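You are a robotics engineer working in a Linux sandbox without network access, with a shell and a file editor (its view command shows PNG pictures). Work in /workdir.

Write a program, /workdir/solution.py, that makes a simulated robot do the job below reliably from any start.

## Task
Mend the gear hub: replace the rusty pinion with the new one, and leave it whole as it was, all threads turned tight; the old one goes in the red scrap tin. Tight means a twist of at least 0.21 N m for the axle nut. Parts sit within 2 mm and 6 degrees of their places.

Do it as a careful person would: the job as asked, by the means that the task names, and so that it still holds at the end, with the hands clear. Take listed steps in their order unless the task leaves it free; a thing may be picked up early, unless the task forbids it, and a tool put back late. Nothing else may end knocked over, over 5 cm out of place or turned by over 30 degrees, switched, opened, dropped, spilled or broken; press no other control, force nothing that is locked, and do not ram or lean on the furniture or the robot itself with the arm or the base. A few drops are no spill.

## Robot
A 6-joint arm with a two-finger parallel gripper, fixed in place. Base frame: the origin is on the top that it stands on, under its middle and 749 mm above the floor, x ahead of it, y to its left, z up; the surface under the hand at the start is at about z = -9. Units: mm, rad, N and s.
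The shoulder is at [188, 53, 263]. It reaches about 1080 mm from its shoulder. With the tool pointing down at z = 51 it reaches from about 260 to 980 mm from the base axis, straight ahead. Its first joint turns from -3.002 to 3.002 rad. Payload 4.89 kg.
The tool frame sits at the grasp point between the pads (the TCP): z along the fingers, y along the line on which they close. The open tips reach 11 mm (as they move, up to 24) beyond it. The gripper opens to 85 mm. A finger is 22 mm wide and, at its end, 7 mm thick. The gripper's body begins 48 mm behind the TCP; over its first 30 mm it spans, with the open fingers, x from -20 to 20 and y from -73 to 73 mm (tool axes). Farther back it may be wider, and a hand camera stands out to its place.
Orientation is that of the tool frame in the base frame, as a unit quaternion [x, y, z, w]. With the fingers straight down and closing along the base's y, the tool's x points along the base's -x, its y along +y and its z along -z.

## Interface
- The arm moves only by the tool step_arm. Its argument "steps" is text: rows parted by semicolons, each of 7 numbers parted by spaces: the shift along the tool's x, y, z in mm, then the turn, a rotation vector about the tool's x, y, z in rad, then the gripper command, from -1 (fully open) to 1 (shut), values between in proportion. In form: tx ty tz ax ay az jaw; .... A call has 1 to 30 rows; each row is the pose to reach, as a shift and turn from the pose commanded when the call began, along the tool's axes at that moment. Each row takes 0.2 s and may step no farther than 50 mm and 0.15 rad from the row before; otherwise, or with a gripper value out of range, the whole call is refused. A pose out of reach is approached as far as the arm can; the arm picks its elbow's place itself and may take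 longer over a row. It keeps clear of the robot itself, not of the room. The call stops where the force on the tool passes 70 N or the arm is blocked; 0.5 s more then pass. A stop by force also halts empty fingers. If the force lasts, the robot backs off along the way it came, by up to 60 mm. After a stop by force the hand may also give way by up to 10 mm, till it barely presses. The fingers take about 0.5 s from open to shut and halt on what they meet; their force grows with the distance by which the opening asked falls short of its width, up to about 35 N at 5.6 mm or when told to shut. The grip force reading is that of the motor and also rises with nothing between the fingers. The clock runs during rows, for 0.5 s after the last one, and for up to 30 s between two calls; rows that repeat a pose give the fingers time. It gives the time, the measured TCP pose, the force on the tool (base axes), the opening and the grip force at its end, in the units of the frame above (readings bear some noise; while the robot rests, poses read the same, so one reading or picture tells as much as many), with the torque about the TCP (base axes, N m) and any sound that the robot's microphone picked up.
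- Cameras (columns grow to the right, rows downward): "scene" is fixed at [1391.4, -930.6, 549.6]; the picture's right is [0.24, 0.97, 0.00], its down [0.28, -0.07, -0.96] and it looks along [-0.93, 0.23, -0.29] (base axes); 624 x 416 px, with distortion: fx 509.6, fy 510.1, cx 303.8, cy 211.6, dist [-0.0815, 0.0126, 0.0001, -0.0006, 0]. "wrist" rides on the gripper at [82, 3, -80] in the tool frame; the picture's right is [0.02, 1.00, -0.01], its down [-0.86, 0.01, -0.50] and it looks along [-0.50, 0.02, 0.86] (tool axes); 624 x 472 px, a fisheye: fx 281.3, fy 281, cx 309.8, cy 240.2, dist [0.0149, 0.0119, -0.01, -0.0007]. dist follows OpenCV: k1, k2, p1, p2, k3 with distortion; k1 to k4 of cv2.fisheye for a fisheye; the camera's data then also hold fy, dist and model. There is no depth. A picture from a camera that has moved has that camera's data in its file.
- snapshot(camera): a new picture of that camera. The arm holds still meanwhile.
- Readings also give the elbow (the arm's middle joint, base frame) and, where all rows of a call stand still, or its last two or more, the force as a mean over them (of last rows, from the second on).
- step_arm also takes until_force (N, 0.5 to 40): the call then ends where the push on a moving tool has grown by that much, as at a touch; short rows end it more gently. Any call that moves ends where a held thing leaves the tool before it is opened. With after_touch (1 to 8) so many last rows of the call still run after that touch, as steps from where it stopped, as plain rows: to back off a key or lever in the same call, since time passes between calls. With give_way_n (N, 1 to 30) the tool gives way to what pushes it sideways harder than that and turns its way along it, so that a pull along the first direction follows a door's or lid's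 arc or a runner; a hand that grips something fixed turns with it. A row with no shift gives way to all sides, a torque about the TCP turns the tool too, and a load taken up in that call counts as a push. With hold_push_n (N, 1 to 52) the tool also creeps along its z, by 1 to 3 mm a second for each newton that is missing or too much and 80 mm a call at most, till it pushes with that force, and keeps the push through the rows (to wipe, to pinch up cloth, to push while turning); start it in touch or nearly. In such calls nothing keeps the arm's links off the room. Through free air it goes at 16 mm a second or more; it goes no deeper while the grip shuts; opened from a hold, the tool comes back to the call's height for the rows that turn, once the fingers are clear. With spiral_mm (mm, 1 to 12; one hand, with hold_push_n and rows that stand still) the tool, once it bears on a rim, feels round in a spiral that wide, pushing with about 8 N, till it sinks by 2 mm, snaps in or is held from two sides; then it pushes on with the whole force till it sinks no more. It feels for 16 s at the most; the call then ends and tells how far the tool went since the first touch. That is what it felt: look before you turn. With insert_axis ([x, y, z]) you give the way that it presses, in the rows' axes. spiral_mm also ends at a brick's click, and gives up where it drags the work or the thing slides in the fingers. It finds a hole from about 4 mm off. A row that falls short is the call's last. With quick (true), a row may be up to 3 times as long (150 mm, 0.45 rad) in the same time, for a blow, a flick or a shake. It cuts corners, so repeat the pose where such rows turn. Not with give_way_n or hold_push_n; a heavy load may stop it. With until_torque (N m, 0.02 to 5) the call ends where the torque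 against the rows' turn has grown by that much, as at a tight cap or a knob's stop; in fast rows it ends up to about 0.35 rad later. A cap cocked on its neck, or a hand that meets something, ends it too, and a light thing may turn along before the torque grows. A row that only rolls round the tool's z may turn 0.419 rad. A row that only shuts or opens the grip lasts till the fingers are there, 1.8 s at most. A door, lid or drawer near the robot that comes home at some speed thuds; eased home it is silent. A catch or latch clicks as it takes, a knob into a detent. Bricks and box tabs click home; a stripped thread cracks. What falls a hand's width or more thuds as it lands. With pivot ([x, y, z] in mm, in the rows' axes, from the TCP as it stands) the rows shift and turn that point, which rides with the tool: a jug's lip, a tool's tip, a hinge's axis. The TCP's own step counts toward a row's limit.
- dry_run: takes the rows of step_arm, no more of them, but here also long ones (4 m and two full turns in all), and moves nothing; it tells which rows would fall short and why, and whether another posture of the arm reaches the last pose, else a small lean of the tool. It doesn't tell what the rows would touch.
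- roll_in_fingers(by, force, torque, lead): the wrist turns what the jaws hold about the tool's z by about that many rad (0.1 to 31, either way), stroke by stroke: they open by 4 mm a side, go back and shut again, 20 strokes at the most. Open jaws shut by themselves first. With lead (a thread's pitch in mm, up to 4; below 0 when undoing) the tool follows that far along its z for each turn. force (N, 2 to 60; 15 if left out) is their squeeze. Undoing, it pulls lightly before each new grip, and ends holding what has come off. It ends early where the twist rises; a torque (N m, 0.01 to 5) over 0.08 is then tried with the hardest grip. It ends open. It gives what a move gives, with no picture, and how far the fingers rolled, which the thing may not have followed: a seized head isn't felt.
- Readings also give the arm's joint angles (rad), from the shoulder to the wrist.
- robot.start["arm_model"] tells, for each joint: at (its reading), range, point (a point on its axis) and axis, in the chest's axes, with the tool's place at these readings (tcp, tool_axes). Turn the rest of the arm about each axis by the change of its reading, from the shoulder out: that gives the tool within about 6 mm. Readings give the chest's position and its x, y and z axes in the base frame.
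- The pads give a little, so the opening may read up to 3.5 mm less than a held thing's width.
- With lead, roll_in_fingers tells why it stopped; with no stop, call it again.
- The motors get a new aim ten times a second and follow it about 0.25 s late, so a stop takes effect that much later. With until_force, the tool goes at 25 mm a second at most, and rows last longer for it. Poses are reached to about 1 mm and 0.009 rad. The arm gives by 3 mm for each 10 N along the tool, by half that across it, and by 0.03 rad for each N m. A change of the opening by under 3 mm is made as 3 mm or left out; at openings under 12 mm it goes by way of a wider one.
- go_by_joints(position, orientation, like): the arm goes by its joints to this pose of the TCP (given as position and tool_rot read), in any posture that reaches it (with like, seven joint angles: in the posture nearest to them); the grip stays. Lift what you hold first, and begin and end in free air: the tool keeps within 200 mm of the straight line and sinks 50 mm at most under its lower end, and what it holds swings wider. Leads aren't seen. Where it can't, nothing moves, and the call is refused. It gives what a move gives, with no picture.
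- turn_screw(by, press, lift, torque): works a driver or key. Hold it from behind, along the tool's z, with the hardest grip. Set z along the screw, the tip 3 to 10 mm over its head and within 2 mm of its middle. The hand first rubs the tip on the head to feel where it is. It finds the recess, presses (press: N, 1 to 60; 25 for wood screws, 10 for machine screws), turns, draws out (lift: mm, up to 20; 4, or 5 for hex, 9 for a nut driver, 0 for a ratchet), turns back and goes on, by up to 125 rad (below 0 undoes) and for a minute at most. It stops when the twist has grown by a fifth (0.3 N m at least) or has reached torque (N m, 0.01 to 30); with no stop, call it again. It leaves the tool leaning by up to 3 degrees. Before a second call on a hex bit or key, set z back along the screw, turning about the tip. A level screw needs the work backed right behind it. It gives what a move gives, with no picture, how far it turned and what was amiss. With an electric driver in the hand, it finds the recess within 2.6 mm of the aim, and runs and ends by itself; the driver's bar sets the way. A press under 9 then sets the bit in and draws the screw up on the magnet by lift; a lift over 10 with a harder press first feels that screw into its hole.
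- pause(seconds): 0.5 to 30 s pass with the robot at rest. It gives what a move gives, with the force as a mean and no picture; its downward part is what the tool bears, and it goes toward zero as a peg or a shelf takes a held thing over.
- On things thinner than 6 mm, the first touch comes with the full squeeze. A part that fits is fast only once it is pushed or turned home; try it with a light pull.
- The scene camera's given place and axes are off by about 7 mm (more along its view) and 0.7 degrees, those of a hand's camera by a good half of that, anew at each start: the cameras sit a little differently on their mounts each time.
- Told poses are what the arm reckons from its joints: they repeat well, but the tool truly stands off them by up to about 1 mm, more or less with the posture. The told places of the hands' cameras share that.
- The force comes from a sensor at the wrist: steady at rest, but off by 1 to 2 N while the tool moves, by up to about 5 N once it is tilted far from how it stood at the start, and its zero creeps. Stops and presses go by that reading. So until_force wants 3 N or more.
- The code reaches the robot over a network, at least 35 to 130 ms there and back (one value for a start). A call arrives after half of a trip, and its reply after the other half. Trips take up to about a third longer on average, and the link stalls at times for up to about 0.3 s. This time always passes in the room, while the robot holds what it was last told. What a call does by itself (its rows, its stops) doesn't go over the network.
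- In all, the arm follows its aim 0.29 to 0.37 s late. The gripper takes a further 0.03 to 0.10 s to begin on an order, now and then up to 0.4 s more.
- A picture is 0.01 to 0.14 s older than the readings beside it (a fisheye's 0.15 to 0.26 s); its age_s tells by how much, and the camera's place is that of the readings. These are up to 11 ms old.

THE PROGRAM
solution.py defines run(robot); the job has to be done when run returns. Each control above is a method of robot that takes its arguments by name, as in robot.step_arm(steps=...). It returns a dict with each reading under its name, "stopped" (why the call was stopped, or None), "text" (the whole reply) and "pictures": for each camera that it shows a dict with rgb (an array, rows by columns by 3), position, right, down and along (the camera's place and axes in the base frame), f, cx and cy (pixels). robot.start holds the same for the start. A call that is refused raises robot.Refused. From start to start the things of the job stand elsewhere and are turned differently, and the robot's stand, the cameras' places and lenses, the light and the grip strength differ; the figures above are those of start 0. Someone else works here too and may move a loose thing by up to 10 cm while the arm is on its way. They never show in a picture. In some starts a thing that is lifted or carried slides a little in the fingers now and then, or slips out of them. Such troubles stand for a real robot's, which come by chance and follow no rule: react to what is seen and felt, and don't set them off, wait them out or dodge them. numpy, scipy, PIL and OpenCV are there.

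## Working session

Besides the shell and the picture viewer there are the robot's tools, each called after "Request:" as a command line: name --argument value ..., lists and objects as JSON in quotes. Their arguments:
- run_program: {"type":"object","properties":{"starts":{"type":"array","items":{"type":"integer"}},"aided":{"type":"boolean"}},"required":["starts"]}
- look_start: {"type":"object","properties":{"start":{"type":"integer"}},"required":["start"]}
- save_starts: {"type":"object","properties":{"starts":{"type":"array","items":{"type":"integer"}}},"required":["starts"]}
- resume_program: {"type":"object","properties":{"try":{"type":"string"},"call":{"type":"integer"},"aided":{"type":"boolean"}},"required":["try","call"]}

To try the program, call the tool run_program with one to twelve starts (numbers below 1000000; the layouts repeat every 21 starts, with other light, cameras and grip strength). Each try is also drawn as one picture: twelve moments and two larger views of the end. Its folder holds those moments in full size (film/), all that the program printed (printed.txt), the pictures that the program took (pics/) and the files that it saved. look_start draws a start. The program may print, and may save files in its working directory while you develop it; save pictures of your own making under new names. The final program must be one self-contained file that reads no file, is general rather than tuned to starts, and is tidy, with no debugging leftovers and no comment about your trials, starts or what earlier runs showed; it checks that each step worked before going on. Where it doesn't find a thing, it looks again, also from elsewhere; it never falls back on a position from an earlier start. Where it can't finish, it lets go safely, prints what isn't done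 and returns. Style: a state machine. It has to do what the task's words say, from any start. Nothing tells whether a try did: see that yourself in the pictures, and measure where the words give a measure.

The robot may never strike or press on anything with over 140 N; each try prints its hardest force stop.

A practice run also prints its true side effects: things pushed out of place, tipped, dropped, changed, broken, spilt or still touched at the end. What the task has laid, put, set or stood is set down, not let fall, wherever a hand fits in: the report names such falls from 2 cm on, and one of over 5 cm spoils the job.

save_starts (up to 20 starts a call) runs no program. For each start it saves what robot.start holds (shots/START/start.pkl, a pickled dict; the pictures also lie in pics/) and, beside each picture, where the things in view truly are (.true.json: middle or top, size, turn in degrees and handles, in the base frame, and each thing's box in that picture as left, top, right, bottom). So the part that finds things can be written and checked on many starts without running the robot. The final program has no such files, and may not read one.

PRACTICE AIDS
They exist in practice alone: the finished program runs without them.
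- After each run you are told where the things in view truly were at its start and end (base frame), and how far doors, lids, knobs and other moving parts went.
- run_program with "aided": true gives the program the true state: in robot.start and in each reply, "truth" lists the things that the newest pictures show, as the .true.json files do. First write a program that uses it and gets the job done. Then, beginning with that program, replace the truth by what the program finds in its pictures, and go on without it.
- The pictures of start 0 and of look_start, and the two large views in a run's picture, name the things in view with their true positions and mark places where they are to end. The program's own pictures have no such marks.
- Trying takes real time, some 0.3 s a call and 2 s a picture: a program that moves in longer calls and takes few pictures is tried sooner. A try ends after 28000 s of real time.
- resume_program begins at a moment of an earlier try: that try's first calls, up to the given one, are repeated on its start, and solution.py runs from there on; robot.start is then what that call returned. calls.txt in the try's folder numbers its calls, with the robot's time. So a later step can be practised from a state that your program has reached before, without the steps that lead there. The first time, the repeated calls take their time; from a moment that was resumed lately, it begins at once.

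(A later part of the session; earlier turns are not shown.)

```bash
        ways = self.ways_to_seat(HEADINGS + self.seat_angle, [PINION_LEAN, -PINION_LEAN])
        place = self.seat(self.part.size.seat + 28)
        pose = self.pilot.ranked([(penalty, [Pose(place, facing(heading, lean), flip)])
                                  for (penalty, heading, lean), flip in product(ways, FLIPS)], ["hub"])[0][0]
        return lean_of(pose.R)

    def placings(self, foot, headings, leans):
        """The ways to put the held part down on this place."""
        for heading, lean, flip in product(headings, leans, FLIPS):
            R, tilt = facing(heading, lean), lean - self.hold.lean
            goal = Pose(foot + self.part.shape.depth(tilt) * UP - R @ self.hold.middle, R, flip)
            yield 200 * abs(tilt), [shifted(goal, 45 * UP), goal]

    def fittings(self):
        """The ways to bring the held part on its seat, turned as it was."""
        part, hold = self.part, self.hold
        home = part.home - hold.turn
        if part.kind is PINION:
            ways = self.ways_to_seat(HEADINGS + home, [hold.lean])
        elif part.kind is NUT:
            ways = product([0], HEADINGS, [hold.lean])
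        else:
            ways = [(150 * (turn > 0), home + turn, hold.lean) for turn in HEADINGS[::2]]
        seat = self.seat(part.rest)
        for penalty, heading, lean in ways:
            for _, (_, goal) in self.placings(seat, [heading], [lean]):
                yield penalty, [shifted(goal, (self.clear_height() - seat[2]) * UP), goal]

    # Handling

    def clear_height(self):
        return self.hub[2] + AXLE_TOP * self.scale + 14

    def held_foot(self):
        """The point under the held part's middle, as low as the part reaches."""
        pose = self.arm.pose
        return pose.p + pose.R @ self.hold.middle - self.part.shape.depth(lean_of(pose.R) - self.hold.lean) * UP

    def headway(self):
        """How far the hand has to rise to be clear of the table's things, or near the hub of its axle."""
        pose = self.arm.pose
        lowest = self.held_foot() if self.hold else pose.p + 24 * pose.R[:, 2]
        if self.hub is None:
            return 170 - lowest[2]
        return (self.clear_height() if apart(lowest, self.hub) < 100 else self.hub[2] + 65) - lowest[2]

    def rise(self):
        arm = self.arm
        if not self.hold and abs(lean_of(arm.pose.R)) > 0.25 and self.headway() > 1:
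            arm.probe(-35 * arm.aim.R[:, 2], 5, 20)
        if self.headway() > 1 and arm.probe(self.headway() * UP, 5, 20) and self.hold:
            self.part.on_hub = apart(self.held_foot(), self.seat(0)) < 10
            self.let_go()
            raise Trouble(f"the {self.part.name} is caught")

    def feel(self, point, doubt):
        """The height of the face near this point, found with the fingertips."""
        arm = self.arm
        above = arm.aim._replace(p=point + (doubt + tip_length(arm.opening)) * UP)
        if not arm.probe(above.p - arm.aim.p, 4, 5):
            arm.settle(above)
            if not arm.probe(-(2 * doubt + 2) * UP):
                raise Trouble("the fingers feel nothing where a face should be")
        height = arm.pose.p[2] - tip_length(arm.opening)
        print('felt', round(height - point[2], 2))  #DEV
        arm.shift(4 * UP)
        return height

    def take_hold(self, odd_width=None):
        part, pose = self.part, self.arm.pose
        heading, middle = heading_of(pose.R), pose.R.T @ (part.middle - pose.p)
        middle[1] *= abs(middle[1]) > 5
        self.hold = Hold(middle, wrap(lean_of(pose.R) - part.tilt(heading)), part.turn - heading, odd_width)
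        self.pilot.load = middle + part.shape.smooth[0][::2] @ facing(0, self.hold.lean)

    def let_go(self):
        part, hold = self.part, self.hold
        if hold:
            part.foot, part.turn = self.held_foot(), hold.turn + heading_of(self.arm.pose.R)
            self.hold, self.pilot.load = None, []
            self.arm.open(part.gape(hold.odd_width))

    def set_down(self, goal):
        """Lower the part until it bears, and leave it there; tell how much higher than expected that was."""
        arm = self.arm
        if not arm.probe(goal.p + 12 * UP - arm.aim.p, 5, 6) and not arm.probe(-20 * UP, 1.2):
            raise Trouble("nothing takes the part's weight")
        higher = arm.pose.p[2] - goal.p[2]
        if higher > 15:
            self.reserve(self.held_foot(), 30)
            raise Trouble("something is in the way")
        print('down', round(higher, 2))  #DEV
        self.let_go()
        self.part.foot[2] -= higher
        self.rise()
        return higher

    def stroke(self, angle):
        """Poses that turn the nut by this angle, above 0 down its thread."""
        shares = np.linspace(0, 1, math.ceil(abs(angle) / 0.41) + 1)[1:]
        return [shifted(rolled(self.arm.aim, angle * t), -UP * PITCH * angle * t / (2 * math.pi)) for t in shares]

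    def regrip_nut(self, roll):
        """Let the nut go and take it again with the last joint at roll; give the twist read with open fingers."""
        arm, part = self.arm, self.part
        self.let_go()
        part.foot = self.seat(part.rest)
        goal = with_roll(part.foot + (part.size.tips + tip_length(part.size.width)) * UP, -UP, roll, arm.pose.flip)
        back = roll - joints_of(arm.aim)[5]
        arm.go([rolled(goal, -back)])
        arm.go([rolled(arm.aim, angle) for angle in np.linspace(0, back, math.ceil(abs(back) / 0.41) + 1)[1:]])
        arm.settle(goal)
        idle = arm.twist
        arm.shut(part.size.width)
        self.take_hold()
        return idle


def run(robot):
    Job(robot).run()
E
python3 - <<'E'
exec(open('/workdir/dev/ed.py').read())
sub('build.sh','g_pilot.py','g_pilot.py g_part.py')
sub('a_head.py','from itertools','from contextlib import suppress\nfrom itertools')
sub('b_kin.py','Pose = namedtuple("Pose", "p R flip")  # flip: +1 or -1, the side to which the wrist is bent','# flip: +1 or -1, the side to which the wrist is bent; width: that of an unusual grip to be taken there\nPose = namedtuple("Pose", "p R flip width", defaults=[None])')
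sub('b_kin.py','def shifted(','def lean_of(R):\n    return math.asin(-R[2, 0])\n\n\ndef shifted(')
sub('f_arm.py','class Slipped','class NoRoom(Trouble):\n    """The arm can\'t get to a place."""\n\n\nclass Slipped')
s=open('g_pilot.py').read().replace('raise Trouble','raise NoRoom'); open('g_pilot.py','w').write(s)
sub('e_survey.py','def find_tray(pictures, middle, half, grey, colour, least):','def find_tray(pictures, middle, half, grey, colour):')
sub('e_survey.py','score.max() < least','score.max() < {"red": 0.25, "green": 0.05}[colour]')
sub('e_survey.py','def bare_table(','''def holder_outline(pictures, middle, grey):
    """The corners of the holder's blue plate, from its middle."""
    grid = level_grid(middle, 105, 2.0)
    mask = cv2.morphologyEx(tinted(mosaic(pictures, grid), grey, "blue"), cv2.MORPH_OPEN, np.ones((3, 3)))
    points = np.vstack([grid[mask > 0] - middle, [55 * unit(k) for k in range(7)]])
    return cv2.boxPoints(cv2.minAreaRect(np.float32(points[np.linalg.norm(points, axis=1) < 105, :2])))


def bare_table(''')
sub('h_job.py','''        way = 30 * self.outward(part.foot)
''','''        way = self.outward(part.foot) * (30 if apart(part.foot, self.hub) < 140 else -30)
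''')
sub('h_job.py','''        if np.linalg.norm(way) == 30 and apart(part.foot, self.hub) > 140:
            way *= -1
''','')
sub('z_dev.py','def run(robot):','''def dev_lie(job, place, lie):
    x = DEV['truth'].get(NAMES[job.part.name])
    DEV['seen'].append(('lie', job.part.name, len(DEV['pics']) - 4, place, tuple(lie)))
    print('  LIE %.2f' % lie.score, (lie.middle - job.hub).round(), 'tilt %.0f' % math.degrees(math.acos(lie.R[2, 2])), 'pic', len(DEV['pics']) - 4, *(('true', (x['centre'] - job.hub).round(), x['tilt']) if x else ()))
def run(robot):''')
sub('z_dev.py',"grey=job.grey)","grey=job.grey, world=dict(job.pilot.world.__dict__), trays=job.trays, holder=job.holder)")
E
sed -i "s/'g_pilot',/'g_pilot','g_part',/" ../dev/ld.py; ./build.sh dev
```

```text
1749 ../solution.py
```

```bash
cd /workdir/src && wc -l *.py && cat build.sh && cat a_head.py b_kin.py c_pic.py
```

```text
   38 a_head.py
  150 b_kin.py
   69 c_pic.py
  110 d_match.py
  125 d_shape.py
  154 e_survey.py
  114 f_arm.py
  128 g_part.py
  100 g_pilot.py
  716 h_job.py
   17 y_cheat.py
   36 y_drop.py
   45 z_dev.py
 1802 total
#!/bin/bash
cd /workdir/src
F="a_head.py b_kin.py c_pic.py d_match.py d_shape.py e_survey.py f_arm.py g_pilot.py g_part.py h_job.py"
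if [ "$1" = dev ]; then shift; cat $F z_dev.py "$@" > ../solution.py; else cat $F | grep -v '#DEV' > ../solution.py; fi
python3 -m pyflakes ../solution.py 2>/dev/null; python3 -m py_compile ../solution.py; wc -l ../solution.py
import math
import time
from collections import namedtuple
from contextlib import suppress
from itertools import product

import cv2
import numpy as np
from scipy import ndimage
from scipy.optimize import least_squares, minimize
from scipy.spatial import KDTree
from scipy.spatial.transform import Rotation

UP = np.array([0.0, 0.0, 1.0])


def unit(angle):
    return np.array([math.cos(angle), math.sin(angle), 0.0])


def wrap(angle, period=2 * math.pi):
    return (angle + period / 2) % period - period / 2


def at_height(point, z):
    return np.array([point[0], point[1], z], float)


def apart(a, b):
    """Distance between two points as seen from above."""
    return math.hypot(a[0] - b[0], a[1] - b[1])


def tip_length(opening):
    """How far the fingertips reach beyond the TCP at this opening."""
    return math.sqrt(57.5 ** 2 - (opening / 2 - 5.5) ** 2) - 33


# flip: +1 or -1, the side to which the wrist is bent; width: that of an unusual grip to be taken there
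Pose = namedtuple("Pose", "p R flip width", defaults=[None])

COLUMN = np.array([60.0, 0.0, 263.0])
SIDE, UPPER_ARM, FOREARM, WRIST, HAND = 134.0, 425.0, 392.0, 100.0, 242.0
JOINT_RANGE = np.array([[-2.9, -1.6, 0.15, -1.12, -2.9, -3.1], [2.9, 1.9, 2.78, 4.7, 2.9, 3.1]])
STAND_PLATE = np.array([[-125.0, -206.0, 62.0], [141.0, 123.0, 100.0]])
STAND_POLE = np.array([-87.0, -168.0])
HAND_BALLS = np.array([[0, 0, -242, 60], [0, 0, -160, 48], [0, 0, -104, 58], [84, 3, -102, 26],
                       [0, 45, -62, 32], [0, -45, -62, 32], [0, 20, 7, 25], [0, -20, 7, 25.0]])


def facing(heading, lean=0.0):
    """Tool down with the camera on the side of heading; a lean over 0 tips its rear that way."""
    return Rotation.from_euler("ZYX", [heading, lean, math.pi]).as_matrix()


def heading_of(R):
    return math.atan2(R[1, 1], R[0, 1]) + math.pi / 2


def lean_of(R):
    return math.asin(-R[2, 0])


def shifted(pose, by):
    return pose._replace(p=pose.p + by)


def rolled(pose, angle):
    return pose._replace(R=pose.R @ Rotation.from_rotvec(angle * UP).as_matrix())


def wrist_frame(p, z, flip):
    """Joints 1 and 5, the wrist's middle from the column and the axis of joint 5."""
    middle = p - HAND * z - COLUMN
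    q1 = math.atan2(middle[1], middle[0]) - math.asin(min(1, SIDE / math.hypot(*middle[:2])))
    left = unit(q1 + math.pi / 2)
    q5 = math.acos(z @ left) * flip
    return q1, q5, middle, np.cross(left, z) / math.sin(q5)


def with_roll(p, z, q6, flip):
    """The pose with this tool axis and this angle of the last joint."""
    x = wrist_frame(p, z, flip)[3]
    return rolled(Pose(p, np.column_stack([x, np.cross(z, x), z]), flip), q6)


def joints_of(pose):
    x, _, z = pose.R.T
    q1, q5, middle, axis = wrist_frame(pose.p, z, pose.flip)
    end = middle + WRIST * axis
    out, rise = end @ unit(q1), end[2]
    bend = (out ** 2 + rise ** 2 - UPPER_ARM ** 2 - FOREARM ** 2) / (2 * UPPER_ARM * FOREARM)
    q3 = math.acos(max(-1, min(1, bend)))
    q2 = math.atan2(out, rise) - math.atan2(FOREARM * math.sin(q3), UPPER_ARM + FOREARM * math.cos(q3))
    q4 = wrap(q2 + q3 - math.atan2(axis[2], -axis @ unit(q1)) - 1.8) + 1.8
    return np.array([q1, q2, q3, q4, q5, math.atan2(x @ np.cross(z, axis), x @ axis)])


def skeleton(q):
    """The shoulder's axis, the elbow, the forearm's end and the tool's pose at these joints."""
    ahead, left = unit(q[0]), unit(q[0] + math.pi / 2)

    def pitched(angle):
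        return ahead * math.sin(angle) + UP * math.cos(angle)

    elbow = COLUMN + UPPER_ARM * pitched(q[1])
    end = elbow + FOREARM * pitched(q[1] + q[2])
    axis = pitched(q[1] + q[2] - q[3] - math.pi / 2)
    z = left * math.cos(q[4]) + np.cross(axis, left) * math.sin(q[4])
    tool = Pose(end + SIDE * left - WRIST * axis + HAND * z,
                np.column_stack([axis, np.cross(z, axis), z]), np.sign(q[4]))
    return left, elbow, end, rolled(tool, q[5])


def to_segment(points, a, b):
    t = np.clip((points - a) @ (b - a) / ((b - a) @ (b - a)), 0, 1)
    return np.linalg.norm(points - a - np.outer(t, b - a), axis=1)


def to_stand(points):
    """Distances to the robot's plate and column."""
    plate = np.linalg.norm(points - points.clip(*STAND_PLATE), axis=1)
    return np.minimum(plate, to_segment(points, at_height(COLUMN, 100), COLUMN + 8 * UP) - 78)


class Surroundings:
    """What the arm has to keep clear of."""

    def __init__(self):
        self.table = 0.0
        self.fixed = None
        self.posts = {}  # name: (foot, radius, height) of each upright thing on the table

    def room(self, q, ignoring=(), load=()):
        """The least clearance in mm at these joints; load holds points carried in the tool's frame."""
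        left, elbow, end, tool = skeleton(q)
        hand, girth = tool.p + HAND_BALLS[:, :3] @ tool.R.T, HAND_BALLS[:, 3]
        forearm = np.linspace(elbow, end, 6)
        gaps = [400 * (q - JOINT_RANGE[0]), 400 * (JOINT_RANGE[1] - q),
                to_stand(hand) - girth, to_stand(end[None]) - 69,
                to_segment(hand, COLUMN, COLUMN + 142 * left) - 76 - girth,
                to_segment(hand, COLUMN + 138 * left, elbow + 138 * left) - 55 - girth,
                np.linalg.norm(hand[:, :2] - STAND_POLE, axis=1) - 50 - girth,
                np.linalg.norm(forearm[:, :2] - STAND_POLE, axis=1) - 86]
        bulk = np.vstack([hand[:-2], forearm[3:], end + SIDE * left])
        size = np.r_[girth[:-2], 50, 50, 70, 70]
        gaps.append(bulk[:, 2] - size - self.table)
        tips = tool.p + np.vstack([[0, 25, 12], [0, -25, 12], *load]) @ tool.R.T
        bulk, size = np.vstack([bulk, tips]), np.r_[size, 12, 12, np.zeros(len(load))]
        if self.fixed is not None:
            gaps.append(self.fixed.query(bulk, distance_upper_bound=170)[0] - size - 15)
        for name, (foot, radius, height) in self.posts.items():
            if name not in ignoring:
                beside = np.linalg.norm((bulk - foot)[:, :2], axis=1) - radius
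                above = bulk[:, 2] - foot[2] - height
                gaps.append(np.hypot(beside.clip(0), above.clip(0)) + np.maximum(beside, above).clip(None, 0) - size)
        return np.concatenate(gaps).min()


def between(start, goal, share, out=0.0, z=None):
    """A pose part way from start to goal round the robot's column, moved outward and to the height z."""
    def polar(pose):
        x, y, _ = pose.p - COLUMN
        return np.r_[math.hypot(x, y), math.atan2(y, x), pose.p[2], joints_of(pose)[5], pose.R[:, 2]]

    radius, azimuth, height, q6, *axis = (1 - share) * polar(start) + share * polar(goal)
    place = at_height(COLUMN + (radius + out) * unit(azimuth), height if z is None else z)
    return with_roll(place, axis / np.linalg.norm(axis), q6, goal.flip)


def sweep(start, goal):
    """Poses from start to goal, each within a row of the one before."""
    count = 1
    while True:
        poses = [between(start, goal, share) for share in np.linspace(0, 1, count + 1)]
        excess = max(max(np.linalg.norm(a.p - b.p) / 30, Rotation.from_matrix(a.R.T @ b.R).magnitude() / 0.14)
                     for a, b in zip(poses, poses[1:]))
        if excess <= 1 or count > 300:
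            return poses[1:] if excess > 1e-3 else []
        count = math.ceil(count * excess)


def line(start, by, step):
    """Poses along a straight shift, step mm apart at most."""
    count = max(1, math.ceil(np.linalg.norm(by) / step))
    return [shifted(start, by * (k + 1) / count) for k in range(count)]


class Picture:
    """A picture with the pose and lens of its camera, and the hand as it stood."""

    def __init__(self, data, hand=None, opening=85.0):
        self.rgb = data["rgb"].astype(np.float32)
        self.lens = data
        self.hand, self.opening = hand, opening
        self.place = self.told_place = np.array(data["position"], float)
        self.axes = self.told_axes = np.column_stack([data["right"], data["down"], data["along"]])

    def correct(self, mount):
        """Apply a shift and turn (tool axes) of the camera on its bracket."""
        R = self.hand.R
        self.place = self.told_place + R @ mount[:3]
        self.axes = R @ Rotation.from_rotvec(mount[3:]).as_matrix() @ R.T @ self.told_axes
        return self

    def project(self, points):
        x, y, z = np.moveaxis((points - self.place) @ self.axes, -1, 0)
        k = self.lens["dist"]
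        r = np.hypot(x, y) + 1e-6
        t = np.arctan2(r, z)
        if self.lens["model"] == "fisheye":
            t2 = t * t
            bent = np.where(t < 1.1, t * (1 + t2 * (k[0] + t2 * (k[1] + t2 * (k[2] + t2 * k[3])))), 9)
        else:
            a = np.tan(np.minimum(t, 0.8))
            bent = np.where(t < 0.8, a * (1 + a * a * (k[0] + a * a * k[1])), 9)
        return np.stack([self.lens["f"] * x * bent / r + self.lens["cx"],
                         self.lens["fy"] * y * bent / r + self.lens["cy"]], -1)

    def colours(self, points):
        """Colours at a two-dimensional array of points."""
        uv = self.project(points).astype(np.float32)
        return cv2.remap(self.rgb, uv, None, cv2.INTER_CUBIC, borderMode=cv2.BORDER_REPLICATE).clip(0, 255)

    def shows(self, points):
        """Which points lie in the frame and not behind the hand."""
        uv = self.project(points)
        seen = ((uv > 1) & (uv < np.array(self.rgb.shape[1::-1]) - 2)).all(-1)
        if self.hand is None:
            return seen
        eye = self.hand.R.T @ (self.place - self.hand.p)
        dx, dy, dz = np.moveaxis((points - self.place) @ self.hand.R, -1, 0)
        for face in (-13, 13):
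            t = (face - eye[0]) / np.minimum(dx, -1e-3)
            out = abs(eye[1] + t * dy) - self.opening / 2
            back = tip_length(self.opening) - (eye[2] + t * dz)
            finger = (back > -5) & (out > -5 - np.maximum(0, back - 35)) & (out < 14 + 0.5 * back)
            seen &= ~finger & (eye[2] + t * dz > -42)
        return seen


def level_grid(middle, half, cell):
    """Points of a level square; rows run along y, columns along x."""
    steps = np.arange(-round(half / cell), round(half / cell) + 1) * cell
    x, y = np.meshgrid(steps, steps)
    return np.dstack([x, y, 0 * x]) + middle


def mosaic(pictures, grid):
    """The median colour that the pictures give each point; black where none shows it."""
    seen = np.array([p.shows(grid) for p in pictures])
    layers = np.sort(np.where(seen[..., None], [p.colours(grid) for p in pictures], np.inf), axis=0)
    count = seen.sum(0)[None, ..., None]
    low, high = (np.take_along_axis(layers, k, 0)[0] for k in (np.maximum(count - 1, 0) // 2, count // 2))
    return np.where(count[0] > 0, (low + high) / 2, 0).astype(np.float32)
```

```bash
cd /workdir/src && cat d_match.py d_shape.py e_survey.py
```

```text
Rim = namedtuple("Rim", "height radius teeth depth", defaults=(0, 0.0))
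Sighting = namedtuple("Sighting", "score foot phase scale")


def by_score(found):
    return found.score


def edges_of(shade, cell):
    """The edges in a blurred image: doubled direction, of length 1 on the locally strongest edge."""
    along_y, along_x = np.gradient(shade, cell, axis=(0, 1))
    energy = (along_x ** 2 + along_y ** 2).sum(-1)
    strongest = cv2.GaussianBlur(ndimage.maximum_filter(energy, round(1.6 / cell) * 2 + 1), (0, 0), 0.5 / cell)
    return ((along_x + 1j * along_y) ** 2).sum(-1) / (strongest + 0.02)


def edge_field(picture, middle, half, cell):
    """The edges that the picture shows on a level square."""
    grid = level_grid(middle, half, cell)
    return edges_of(cv2.GaussianBlur(np.sqrt(picture.colours(grid) + 30), (0, 0), 0.55 / cell), cell) * picture.shows(grid)


def outline(rim, phase, scale):
    """Points of a rim as complex numbers, and their doubled normals."""
    angle = np.linspace(0, 2 * math.pi, 216, endpoint=False)
    radius = rim.radius + np.interp(abs(wrap(rim.teeth * angle)), [0.6, 2.2], [rim.depth, -rim.depth])
    points = scale * radius * np.exp(1j * (angle + phase))
    tangent = np.roll(points, -1) - np.roll(points, 1)
    return points, -(tangent / abs(tangent)) ** 2


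def match(picture, rims, foot, reach, scales, taken=()):
    """The best place for an upright part with these rims, within reach of foot and off the taken posts."""
    cell = 0.8
    half = reach + max(scales) * max(r.radius + r.depth for r in rims) + 2
    teeth = max(r.teeth for r in rims)
    fields = [edge_field(picture, foot + UP * r.height * np.mean(scales), half, cell) for r in rims]
    grid = level_grid(foot, half, cell)
    outside = np.linalg.norm(grid - foot, axis=-1) > reach
    for other, radius, _ in taken:
        outside |= np.linalg.norm((grid - other)[..., :2], axis=-1) < radius
    peaks = []
    for scale in scales:
        for phase in np.arange(6) * math.pi / (3 * teeth) if teeth else [0.0]:
            total = 0
            for rim, field in zip(rims, fields):
                points, normals = outline(rim, phase, scale / cell)
                n = math.ceil(abs(points).max())
                kernel = np.zeros((2 * n + 1, 2 * n + 1), np.complex64)
                np.add.at(kernel, (points.imag.round().astype(int) + n, points.real.round().astype(int) + n), normals)
                total += sum(cv2.filter2D(np.float32(f(field)), -1, f(kernel)) for f in (np.real, np.imag))
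            total[outside] = -np.inf
            best = np.unravel_index(total.argmax(), total.shape)
            peaks.append(Sighting(total[best], grid[best], phase, scale))
    return refine(picture, rims, max(peaks, key=by_score), len(scales) > 1)


def refine(picture, rims, rough, free_scale):
    """Slide, turn and, if allowed, grow the rims until they lie on the edges."""
    cell = 0.3
    fields = [edge_field(picture, rough.foot + UP * r.height * rough.scale, 1.05 * rough.scale * r.radius + 5, cell)
              for r in rims]

    def varied(v):
        return rough.foot + [v[0], v[1], 0], rough.phase + 0.05 * v[2], rough.scale + 0.03 * v[3] * free_scale

    def misfit(v):
        fits = []
        for rim, field in zip(rims, fields):
            points, normals = outline(rim, *varied(v)[1:])
            at = np.array([points.imag + v[1], points.real + v[0]]) / cell + len(field) // 2
            fits.append((ndimage.map_coordinates(field, at, order=1) * normals.conj()).real.mean())
        return -np.mean(fits)

    simplex = np.vstack([np.zeros(4), 0.4 * np.eye(4)])
    best = minimize(misfit, np.zeros(4), method="Nelder-Mead",
                    options=dict(initial_simplex=simplex, xatol=np.inf, fatol=1e-4))
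    return Sighting(-best.fun, *varied(best.x))


def calibrate(pictures, rim, top):
    """From views of one level circle near top: the camera's mount, the circle's middle and its scale."""
    mount, scales, reach = np.zeros(6), np.arange(0.88, 1.25, 0.05), 25
    flat = [rim._replace(height=0)]
    compass = np.array([unit(k * math.pi / 2) for k in range(4)])
    for _ in range(2):
        views = []
        for picture in pictures:
            seen = match(picture.correct(mount), flat, top, reach, scales)
            if seen.score > 0.4:
                rays = seen.foot + seen.scale * rim.radius * compass - picture.place
                views.append((picture, rays @ picture.axes, np.linalg.norm(rays[0]) / 1500))

        def misses(v):
            out = [v[:3] / 4, v[3:6] / 0.008]
            for picture, rays, blur in views:
                rays = rays @ picture.correct(v[:6]).axes.T
                hits = picture.place + rays * (v[8] - picture.place[2]) / rays[:, 2:]
                out.append((np.linalg.norm(hits - v[6:9], axis=1) - v[9] * rim.radius) / blur)
            return np.concatenate(out)

        if len(views) < 0.7 * len(pictures):
            return None
        fit = least_squares(misses, np.r_[mount, top, np.mean(scales)], loss="soft_l1", x_scale="jac")
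        mount, top, scale = fit.x[:6], fit.x[6:9], fit.x[9]
        scales, reach = [scale - 0.01, scale + 0.01], 4
    print(len(views), np.percentile(abs(fit.fun[6:]),[50,90,100]).round(2))  #DEV
    return (mount, top, scale) if np.percentile(abs(fit.fun), 80) < 3 else None


Tier = namedtuple("Tier", "bottom top radius teeth depth", defaults=(0, 0.0))
Lie = namedtuple("Lie", "score middle R")


def oriented_edges(picture, blur):
    """The edges of the whole picture, pixel by pixel."""
    return edges_of(cv2.GaussianBlur(np.sqrt(picture.rgb + 30), (0, 0), blur), 0.55 / blur).astype(np.complex64)


class Shape:
    """A part as a stack of round tiers with a bore, about its middle and with its axis along z."""

    def __init__(self, tiers, bores, scale):
        height = max(tier.top for tier in tiers)
        self.scale, self.teeth = scale, tiers[0].teeth
        self.tiers = scale * (np.array(tiers)[:, :3] - [height / 2, height / 2, 0])
        self.radius = self.tiers[:, 2].max()
        self.waist = self.tiers[self.tiers[:, 2] == self.radius, :2].mean()
        self.rims = [Rim(z - height / 2, *tier[2:]) for tier in tiers for z in tier[:2]
                     if not any(other.bottom <= z <= other.top and other.radius > tier.radius for other in tiers)]
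        self.rims += [Rim(-height / 2, bores[0]), Rim(height / 2, bores[1])]
        self.smooth, self.toothed = self.rim_pieces(False), self.rim_pieces(True)

    def rim_pieces(self, toothed):
        """The rims cut into short pieces: their middles and their runs."""
        middles, runs = [], []
        for rim in self.rims:
            flat = outline(rim._replace(depth=rim.depth * toothed), 0, self.scale)[0]
            flat = flat[::1 if toothed and rim.teeth else 4 if toothed else 8]
            loop = np.c_[flat.real, flat.imag, np.full(len(flat), rim.height * self.scale)]
            runs.append(np.roll(loop, -1, axis=0) - loop)
            middles.append(loop + runs[-1] / 2)
        bottom, top, radius = self.tiers[0]
        for tooth, z in product(range(self.teeth), np.linspace(bottom, top, 9)[1::2]):
            middles.append((radius + 0.5) * unit(2 * math.pi * (tooth + 0.2) / self.teeth) + z * UP)
            runs.append((top - bottom) / 6 * UP)
        return np.vstack(middles), np.vstack(runs)

    def depth(self, tilt):
        """How far the part reaches below its middle at this tilt."""
        return (self.tiers[:, 2:] * abs(math.sin(tilt)) - self.tiers[:, :2] * math.cos(tilt)).max()

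    def drawn(self, picture, middle, R, pieces):
        """The pieces of rims and flanks that the picture shows: their pixels, and doubled normals as long as they."""
        points, runs = pieces
        eye = R.T @ (picture.place - middle)
        for (bottom, top, radius), side in product(self.tiers, (1, -1)):
            if math.hypot(*eye[:2]) > radius:
                flank = radius * unit(math.atan2(eye[1], eye[0]) + side * math.acos(radius / math.hypot(*eye[:2])))
                points = np.vstack([points, flank + np.outer(np.linspace(bottom, top, 9)[1::2], UP)])
                runs = np.vstack([runs] + [(top - bottom) / 4 * UP] * 4)
        rays = eye - points
        nearest = -(points * rays)[:, :2].sum(1) / ((rays * rays)[:, :2].sum(1) + 1e-9)
        shown = picture.shows(middle + points @ R.T)
        for bottom, top, radius in self.tiers + [0.05, -0.05, -0.3]:
            enter, leave = np.sort(([[bottom], [top]] - points[:, 2]) / (rays[:, 2] + 1e-9), axis=0).clip(0, 1)
            shown &= (enter == leave) | (np.hypot(*(points + nearest.clip(enter, leave)[:, None] * rays).T[:2]) > radius)
        a, b = (picture.project(middle + (points + end * runs)[shown] @ R.T) @ [1, 1j] for end in (-0.5, 0.5))
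        girth = 2 * math.pi * self.radius * picture.lens["f"] / np.linalg.norm(eye)
        return (a + b) / 2, -(b - a) ** 2 / (abs(b - a) + 1e-9) / girth


def rough_lies(pictures, fields, shape, places):
    """For each of many tilts, the best of these places for the part's lowest point."""
    lies = []
    for tilt in np.radians([0, 10, 20, 32, 45, 60, 75, 90, 105, 122, 138, 150, 160, 170, 180]):
        middles = places + shape.depth(tilt) * UP
        shifts = [(p.project(middles) - p.project(middles.mean(0))).round().astype(int) for p in pictures]
        for heading in np.linspace(0, 2 * math.pi, max(1, round(32 * math.sin(tilt))), endpoint=False):
            R, scores = Rotation.from_euler("ZY", [heading, tilt]).as_matrix(), 0
            for picture, field, shift in zip(pictures, fields, shifts):
                pixels, normals = shape.drawn(picture, middles.mean(0), R, shape.smooth)
                first = (pixels.imag.round() * field.shape[1] + pixels.real.round()).astype(int)
                found = field.take(first + (shift @ [1, field.shape[1]])[:, None], mode="clip")
                scores += (found @ normals.conj().astype(np.complex64)).real - 0.2 * abs(normals).sum()
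            lies.append(Lie(scores.max(), middles[scores.argmax()], R))
    return lies


def fit_lie(pictures, fields, shape, rough, pieces, stride, rounds):
    """Shift and turn the part, in ever shorter strides, until its edges lie on those of the pictures."""
    def rated(middle, R):
        score = 0
        for picture, field in zip(pictures, fields):
            pixels, normals = shape.drawn(picture, middle, R, pieces)
            found = ndimage.map_coordinates(field, [pixels.imag, pixels.real], order=1)
            score += (found @ normals.conj()).real - 0.2 * abs(normals).sum()
        return Lie(score / len(pictures), middle, R)

    best = rated(rough.middle, rough.R)
    for _ in range(rounds):
        before = best
        for move in np.vstack([np.eye(6), -np.eye(6)]) * stride:
            moved = rated(best.middle + move[:3], best.R @ Rotation.from_rotvec(1.5 * move[3:] / shape.radius).as_matrix())
            best = max(best, moved, key=by_score)
        stride /= 2 if best is before else 1
    return best


def find_lie(pictures, shape, place, reach, floors, taken=()):
    """How the part lies, within reach of place, on one of the floors and with its middle off the taken points."""
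    blur = shape.radius / 12
    coarse, fine = ([oriented_edges(picture, b) for picture in pictures] for b in (max(1.2, blur), 0.8))
    places = level_grid(at_height(place, 0), reach, max(1.2, blur)).reshape(-1, 3)
    places = places[np.linalg.norm(places - at_height(place, 0), axis=1) <= reach]
    lies = [lie for floor in floors for lie in rough_lies(pictures, coarse, shape, places + floor * UP)]
    distinct = []
    for lie in sorted(lies, key=by_score, reverse=True):
        if all(np.linalg.norm(lie.middle - point) > 10 for point in taken) and len(distinct) < 10:
            if all(lie.R[:, 2] @ other.R[:, 2] < 0.93 or np.linalg.norm(lie.middle - other.middle) > 8 for other in distinct):
                distinct.append(lie)

    def fit(lie):
        lie = fit_lie(pictures, coarse, shape, lie, shape.smooth, blur, 8)
        turns = [rolled(lie, angle) for angle in np.arange(6) * math.pi / 3 / shape.teeth] if shape.teeth else [lie]
        lie = max((fit_lie(pictures, fine, shape, turn, shape.toothed, 0.5, 1) for turn in turns), key=by_score)
        return fit_lie(pictures, fine, shape, lie, shape.toothed, 0.5, 10)

    fitted = [fit(lie) for lie in distinct]
    _, middle, R = max(fitted, key=by_score)
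    fitted.append(fit(Lie(0, middle + 2 * shape.waist * R[:, 2], R * [1, -1, -1])))
    print('lies', [(round(l.score, 2), round(math.degrees(math.acos(l.R[2, 2])))) for l in sorted(fitted, key=by_score, reverse=True)[:6]].__repr__().replace('np.float64', ''))  #DEV
    return max(fitted, key=by_score)


def tinted(image, grey, colour):
    """Which pixels have this colour, judged against the table's grey."""
    r, g, b = np.moveaxis((image + 8) / (grey + 8), -1, 0)
    return {"blue": (b > 1.45 * r) & (b > 1.2 * g),
            "red": (r > 1.75 * g) & (r * b > 1.4 * g * g),
            "green": (g > 1.2 * r) & (g > 1.22 * b),
            "brass": (r > 1.8 * b) & (g > 1.5 * b) & (r > g)}[colour].astype(np.float32)


def disc_mean(mask, radius):
    n = 2 * round(radius) + 1
    disc = cv2.getStructuringElement(cv2.MORPH_ELLIPSE, (n, n)).astype(np.float32)
    return cv2.filter2D(mask, -1, disc / disc.sum())


def patchiness(mask, radius):
    """High in the middle of a patch of this radius that has nothing like it around."""
    around = (2.25 * disc_mean(mask, 1.95 * radius) - disc_mean(mask, 1.3 * radius)) / 1.25
    return disc_mean(mask, radius) - 3 * around


def find_nut(pictures, middle, half):
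    """Roughly where a brass nut stands high over a blue holder, or None."""
    cell = 4.0
    low, high = (level_grid(at_height(middle, z), half, cell) for z in (8, 112))
    base, crown = mosaic(pictures, low), mosaic(pictures, high)
    grey = np.median(base[base.any(-1)], axis=0)
    score = (patchiness(tinted(base, grey, "blue"), 85 / cell).clip(0)
             * patchiness(tinted(crown, grey, "brass"), 16 / cell).clip(0))
    print('nut score %.2f' % score.max())  #DEV
    return high.reshape(-1, 3)[score.argmax()] if score.max() > 0.02 else None


def find_tray(pictures, middle, half, grey, colour):
    """The corners of the tin or the dish on the level plane through middle, or None."""
    cell = 3.0
    grid = level_grid(middle, half, cell)
    mask = cv2.morphologyEx(tinted(mosaic(pictures, grid), grey, colour), cv2.MORPH_OPEN, np.ones((3, 3)))
    score = patchiness(mask, 62 / cell)
    print(colour, 'score %.2f' % score.max())  #DEV
    if score.max() < {"red": 0.25, "green": 0.05}[colour]:
        return None
    points = grid[mask > 0]
    points = points[np.linalg.norm(points - grid.reshape(-1, 3)[score.argmax()], axis=1) < 85]
    return cv2.boxPoints(cv2.minAreaRect(np.float32(points[:, :2])))


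def holder_outline(pictures, middle, grey):
    """The corners of the holder's blue plate, from its middle."""
    grid = level_grid(middle, 105, 2.0)
    mask = cv2.morphologyEx(tinted(mosaic(pictures, grid), grey, "blue"), cv2.MORPH_OPEN, np.ones((3, 3)))
    points = np.vstack([grid[mask > 0] - middle, [55 * unit(k) for k in range(7)]])
    return cv2.boxPoints(cv2.minAreaRect(np.float32(points[np.linalg.norm(points, axis=1) < 105, :2])))


def bare_table(pictures, hub):
    """A grid on the table and, for each point, how far the even, empty top reaches around it."""
    cell = 2.5
    grid = level_grid(hub, 420, cell)
    shade = cv2.GaussianBlur(np.log(mosaic(pictures, grid) + 8), (0, 0), 1.5)
    slopes = np.array(np.gradient(shade, cell, axis=(0, 1)))
    light = np.linalg.norm(slopes.mean(-1), axis=0)
    hue = np.linalg.norm(slopes - slopes.mean(-1, keepdims=True), axis=(0, 3))
    labels = ndimage.label(ndimage.binary_opening(light + 3 * hue < 0.011, iterations=6))[0]
    beside = labels[(abs(np.linalg.norm(grid - hub, axis=-1) - 125) < 10) & (labels > 0)]
    even = np.isin(labels, np.flatnonzero(np.bincount(beside) > 0.1 * len(beside)))
    return grid, ndimage.distance_transform_edt(np.pad(even, 1))[1:-1, 1:-1] * cell


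def changed_places(before, after, hub, taken):
    """Where things have come or gone between two like sets of pictures, off the taken posts; the plainest first."""
    grid = level_grid(hub + 10 * UP, 560, 2.0)
    gaps = []
    for old, new in zip(before, after):
        gap = cv2.GaussianBlur(np.log((new.colours(grid) + 20) / (old.colours(grid) + 20)), (0, 0), 1.0)
        shown = old.shows(grid) & new.shows(grid)
        gap = np.linalg.norm(gap - np.median(gap[shown], axis=0), axis=-1)
        gaps.append(cv2.GaussianBlur(gap * shown, (0, 0), 1.5))
    change = np.sort(gaps, axis=0)[len(gaps) // 2]
    for foot, radius, _ in taken:
        change[np.linalg.norm((grid - foot)[..., :2], axis=-1) < radius + 12] = 0
    labels, count = ndimage.label(change > 0.16)
    index = np.arange(count) + 1
    weights = ndimage.sum(change - 0.16, labels, index)
    return [at_height(np.average(grid[labels == k], 0, change[labels == k] - 0.16), hub[2])
            for k in index[np.argsort(-weights)][:4] if weights[k - 1] > 1]


def standing_points(picture, others, table):
    """Points well above the table and the area of each, from the picture's patches as two others see them."""
    a, b = np.meshgrid(np.linspace(-1.05, 1.05, 280), np.linspace(-0.8, 0.7, 200))
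    t = np.hypot(a, b)
    rays = np.dstack([a * np.sin(t) / t, b * np.sin(t) / t, np.cos(t)]) @ picture.axes.T

    def patches(view, points):
        grey = view.colours(points).mean(-1)
        mean = cv2.blur(grey, (7, 7))
        return grey, mean, np.sqrt(abs(cv2.blur(grey * grey, (7, 7)) - mean ** 2) + 1)

    grey, mean, spread = patches(picture, picture.place + 500 * rays)
    ranges = 1 / np.linspace(1 / 1400, 1 / 170, 64)
    likeness = np.ones((len(ranges), *grey.shape), np.float32)
    for layer, distance in zip(likeness, ranges):
        for other in others:
            g, m, s = patches(other, picture.place + distance * rays)
            np.minimum(layer, (cv2.blur(grey * g, (7, 7)) - mean * m) / (spread * s), out=layer)
    best = likeness.argmax(0)
    rival = np.where(abs(np.arange(len(ranges))[:, None, None] - best) > 2, likeness, -1).max(0)
    points = picture.place + ranges[best][..., None] * rays
    sure = (likeness.max(0) > np.maximum(0.75, rival + 0.15)) & (spread > 6) & (ranges[best] < 850)
    for view in [picture, *others]:
        sure &= view.shows(points)
    sure &= points[..., 2] > table + 45
    return np.c_[points[sure], (0.0075 * ranges[best][sure]) ** 2]


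def leaflet_face(points, hub):
    """Points all over the leaflet, a board that leans back by 30 degrees, from some points on it."""
    slope, width, height = math.tan(math.pi / 6), 420, 265
    x, y, h = (points - hub).T

    def board(angle):
        depth = x * math.cos(angle) + y * math.sin(angle) - slope * h
        votes, bins = np.histogram(depth, np.arange(-300, 700, 4))
        foot = bins[ndimage.gaussian_filter1d(votes * 1.0, 1.5).argmax()] + 2
        return np.exp(-((depth - foot) / 8) ** 2).sum(), angle, foot, abs(depth - foot) < 8

    _, angle, foot, on = max(map(board, np.radians(np.arange(360))), key=lambda b: b[0])
    along = unit(angle + math.pi / 2)
    places = np.sort((points[on] - hub) @ along)
    places = max(np.split(places, np.flatnonzero(np.diff(places) > 120) + 1), key=len)
    print('leaflet', len(places), np.degrees(angle) - 90, foot, places[[0, -1]].round())  #DEV
    if len(places) < 60:
        return np.zeros((0, 3))
    away = np.sign(places.mean())
    near = np.percentile(places * away, 1) - 10
    return np.array([hub + (foot + slope * z) * unit(angle) + away * (near + w) * along + z * UP
                     for z in np.linspace(0, height, 18) for w in np.linspace(0, width, 24)])


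def obstacles(pictures, hub):
    """A search tree of points that fill the leaflet and whatever else stands tall around the hub."""
    found = np.vstack([standing_points(pictures[k - 1], [pictures[k - 2], pictures[k]], hub[2])
                       for k in range(len(pictures))])
    cells, index = np.unique((found[:, :3] / 8).round() * 8, axis=0, return_inverse=True)
    area = np.bincount(index.ravel(), found[:, 3])
    backing = np.array([area[near].sum() for near in KDTree(cells).query_ball_point(cells, 25)])
    foreign = (to_stand(cells) > 30) & (np.linalg.norm((cells - hub)[:, :2], axis=1) > 90)
    beyond_arm = np.linalg.norm((cells - COLUMN)[:, :2], axis=1) > 280
    tops = np.vstack([leaflet_face(cells[foreign & (backing > 100)], hub), cells[foreign & beyond_arm & (backing > 400)]])
    filled = [at_height(top, z) for top in tops for z in np.arange(top[2], hub[2], -20)]
    return KDTree(filled) if filled else None
```

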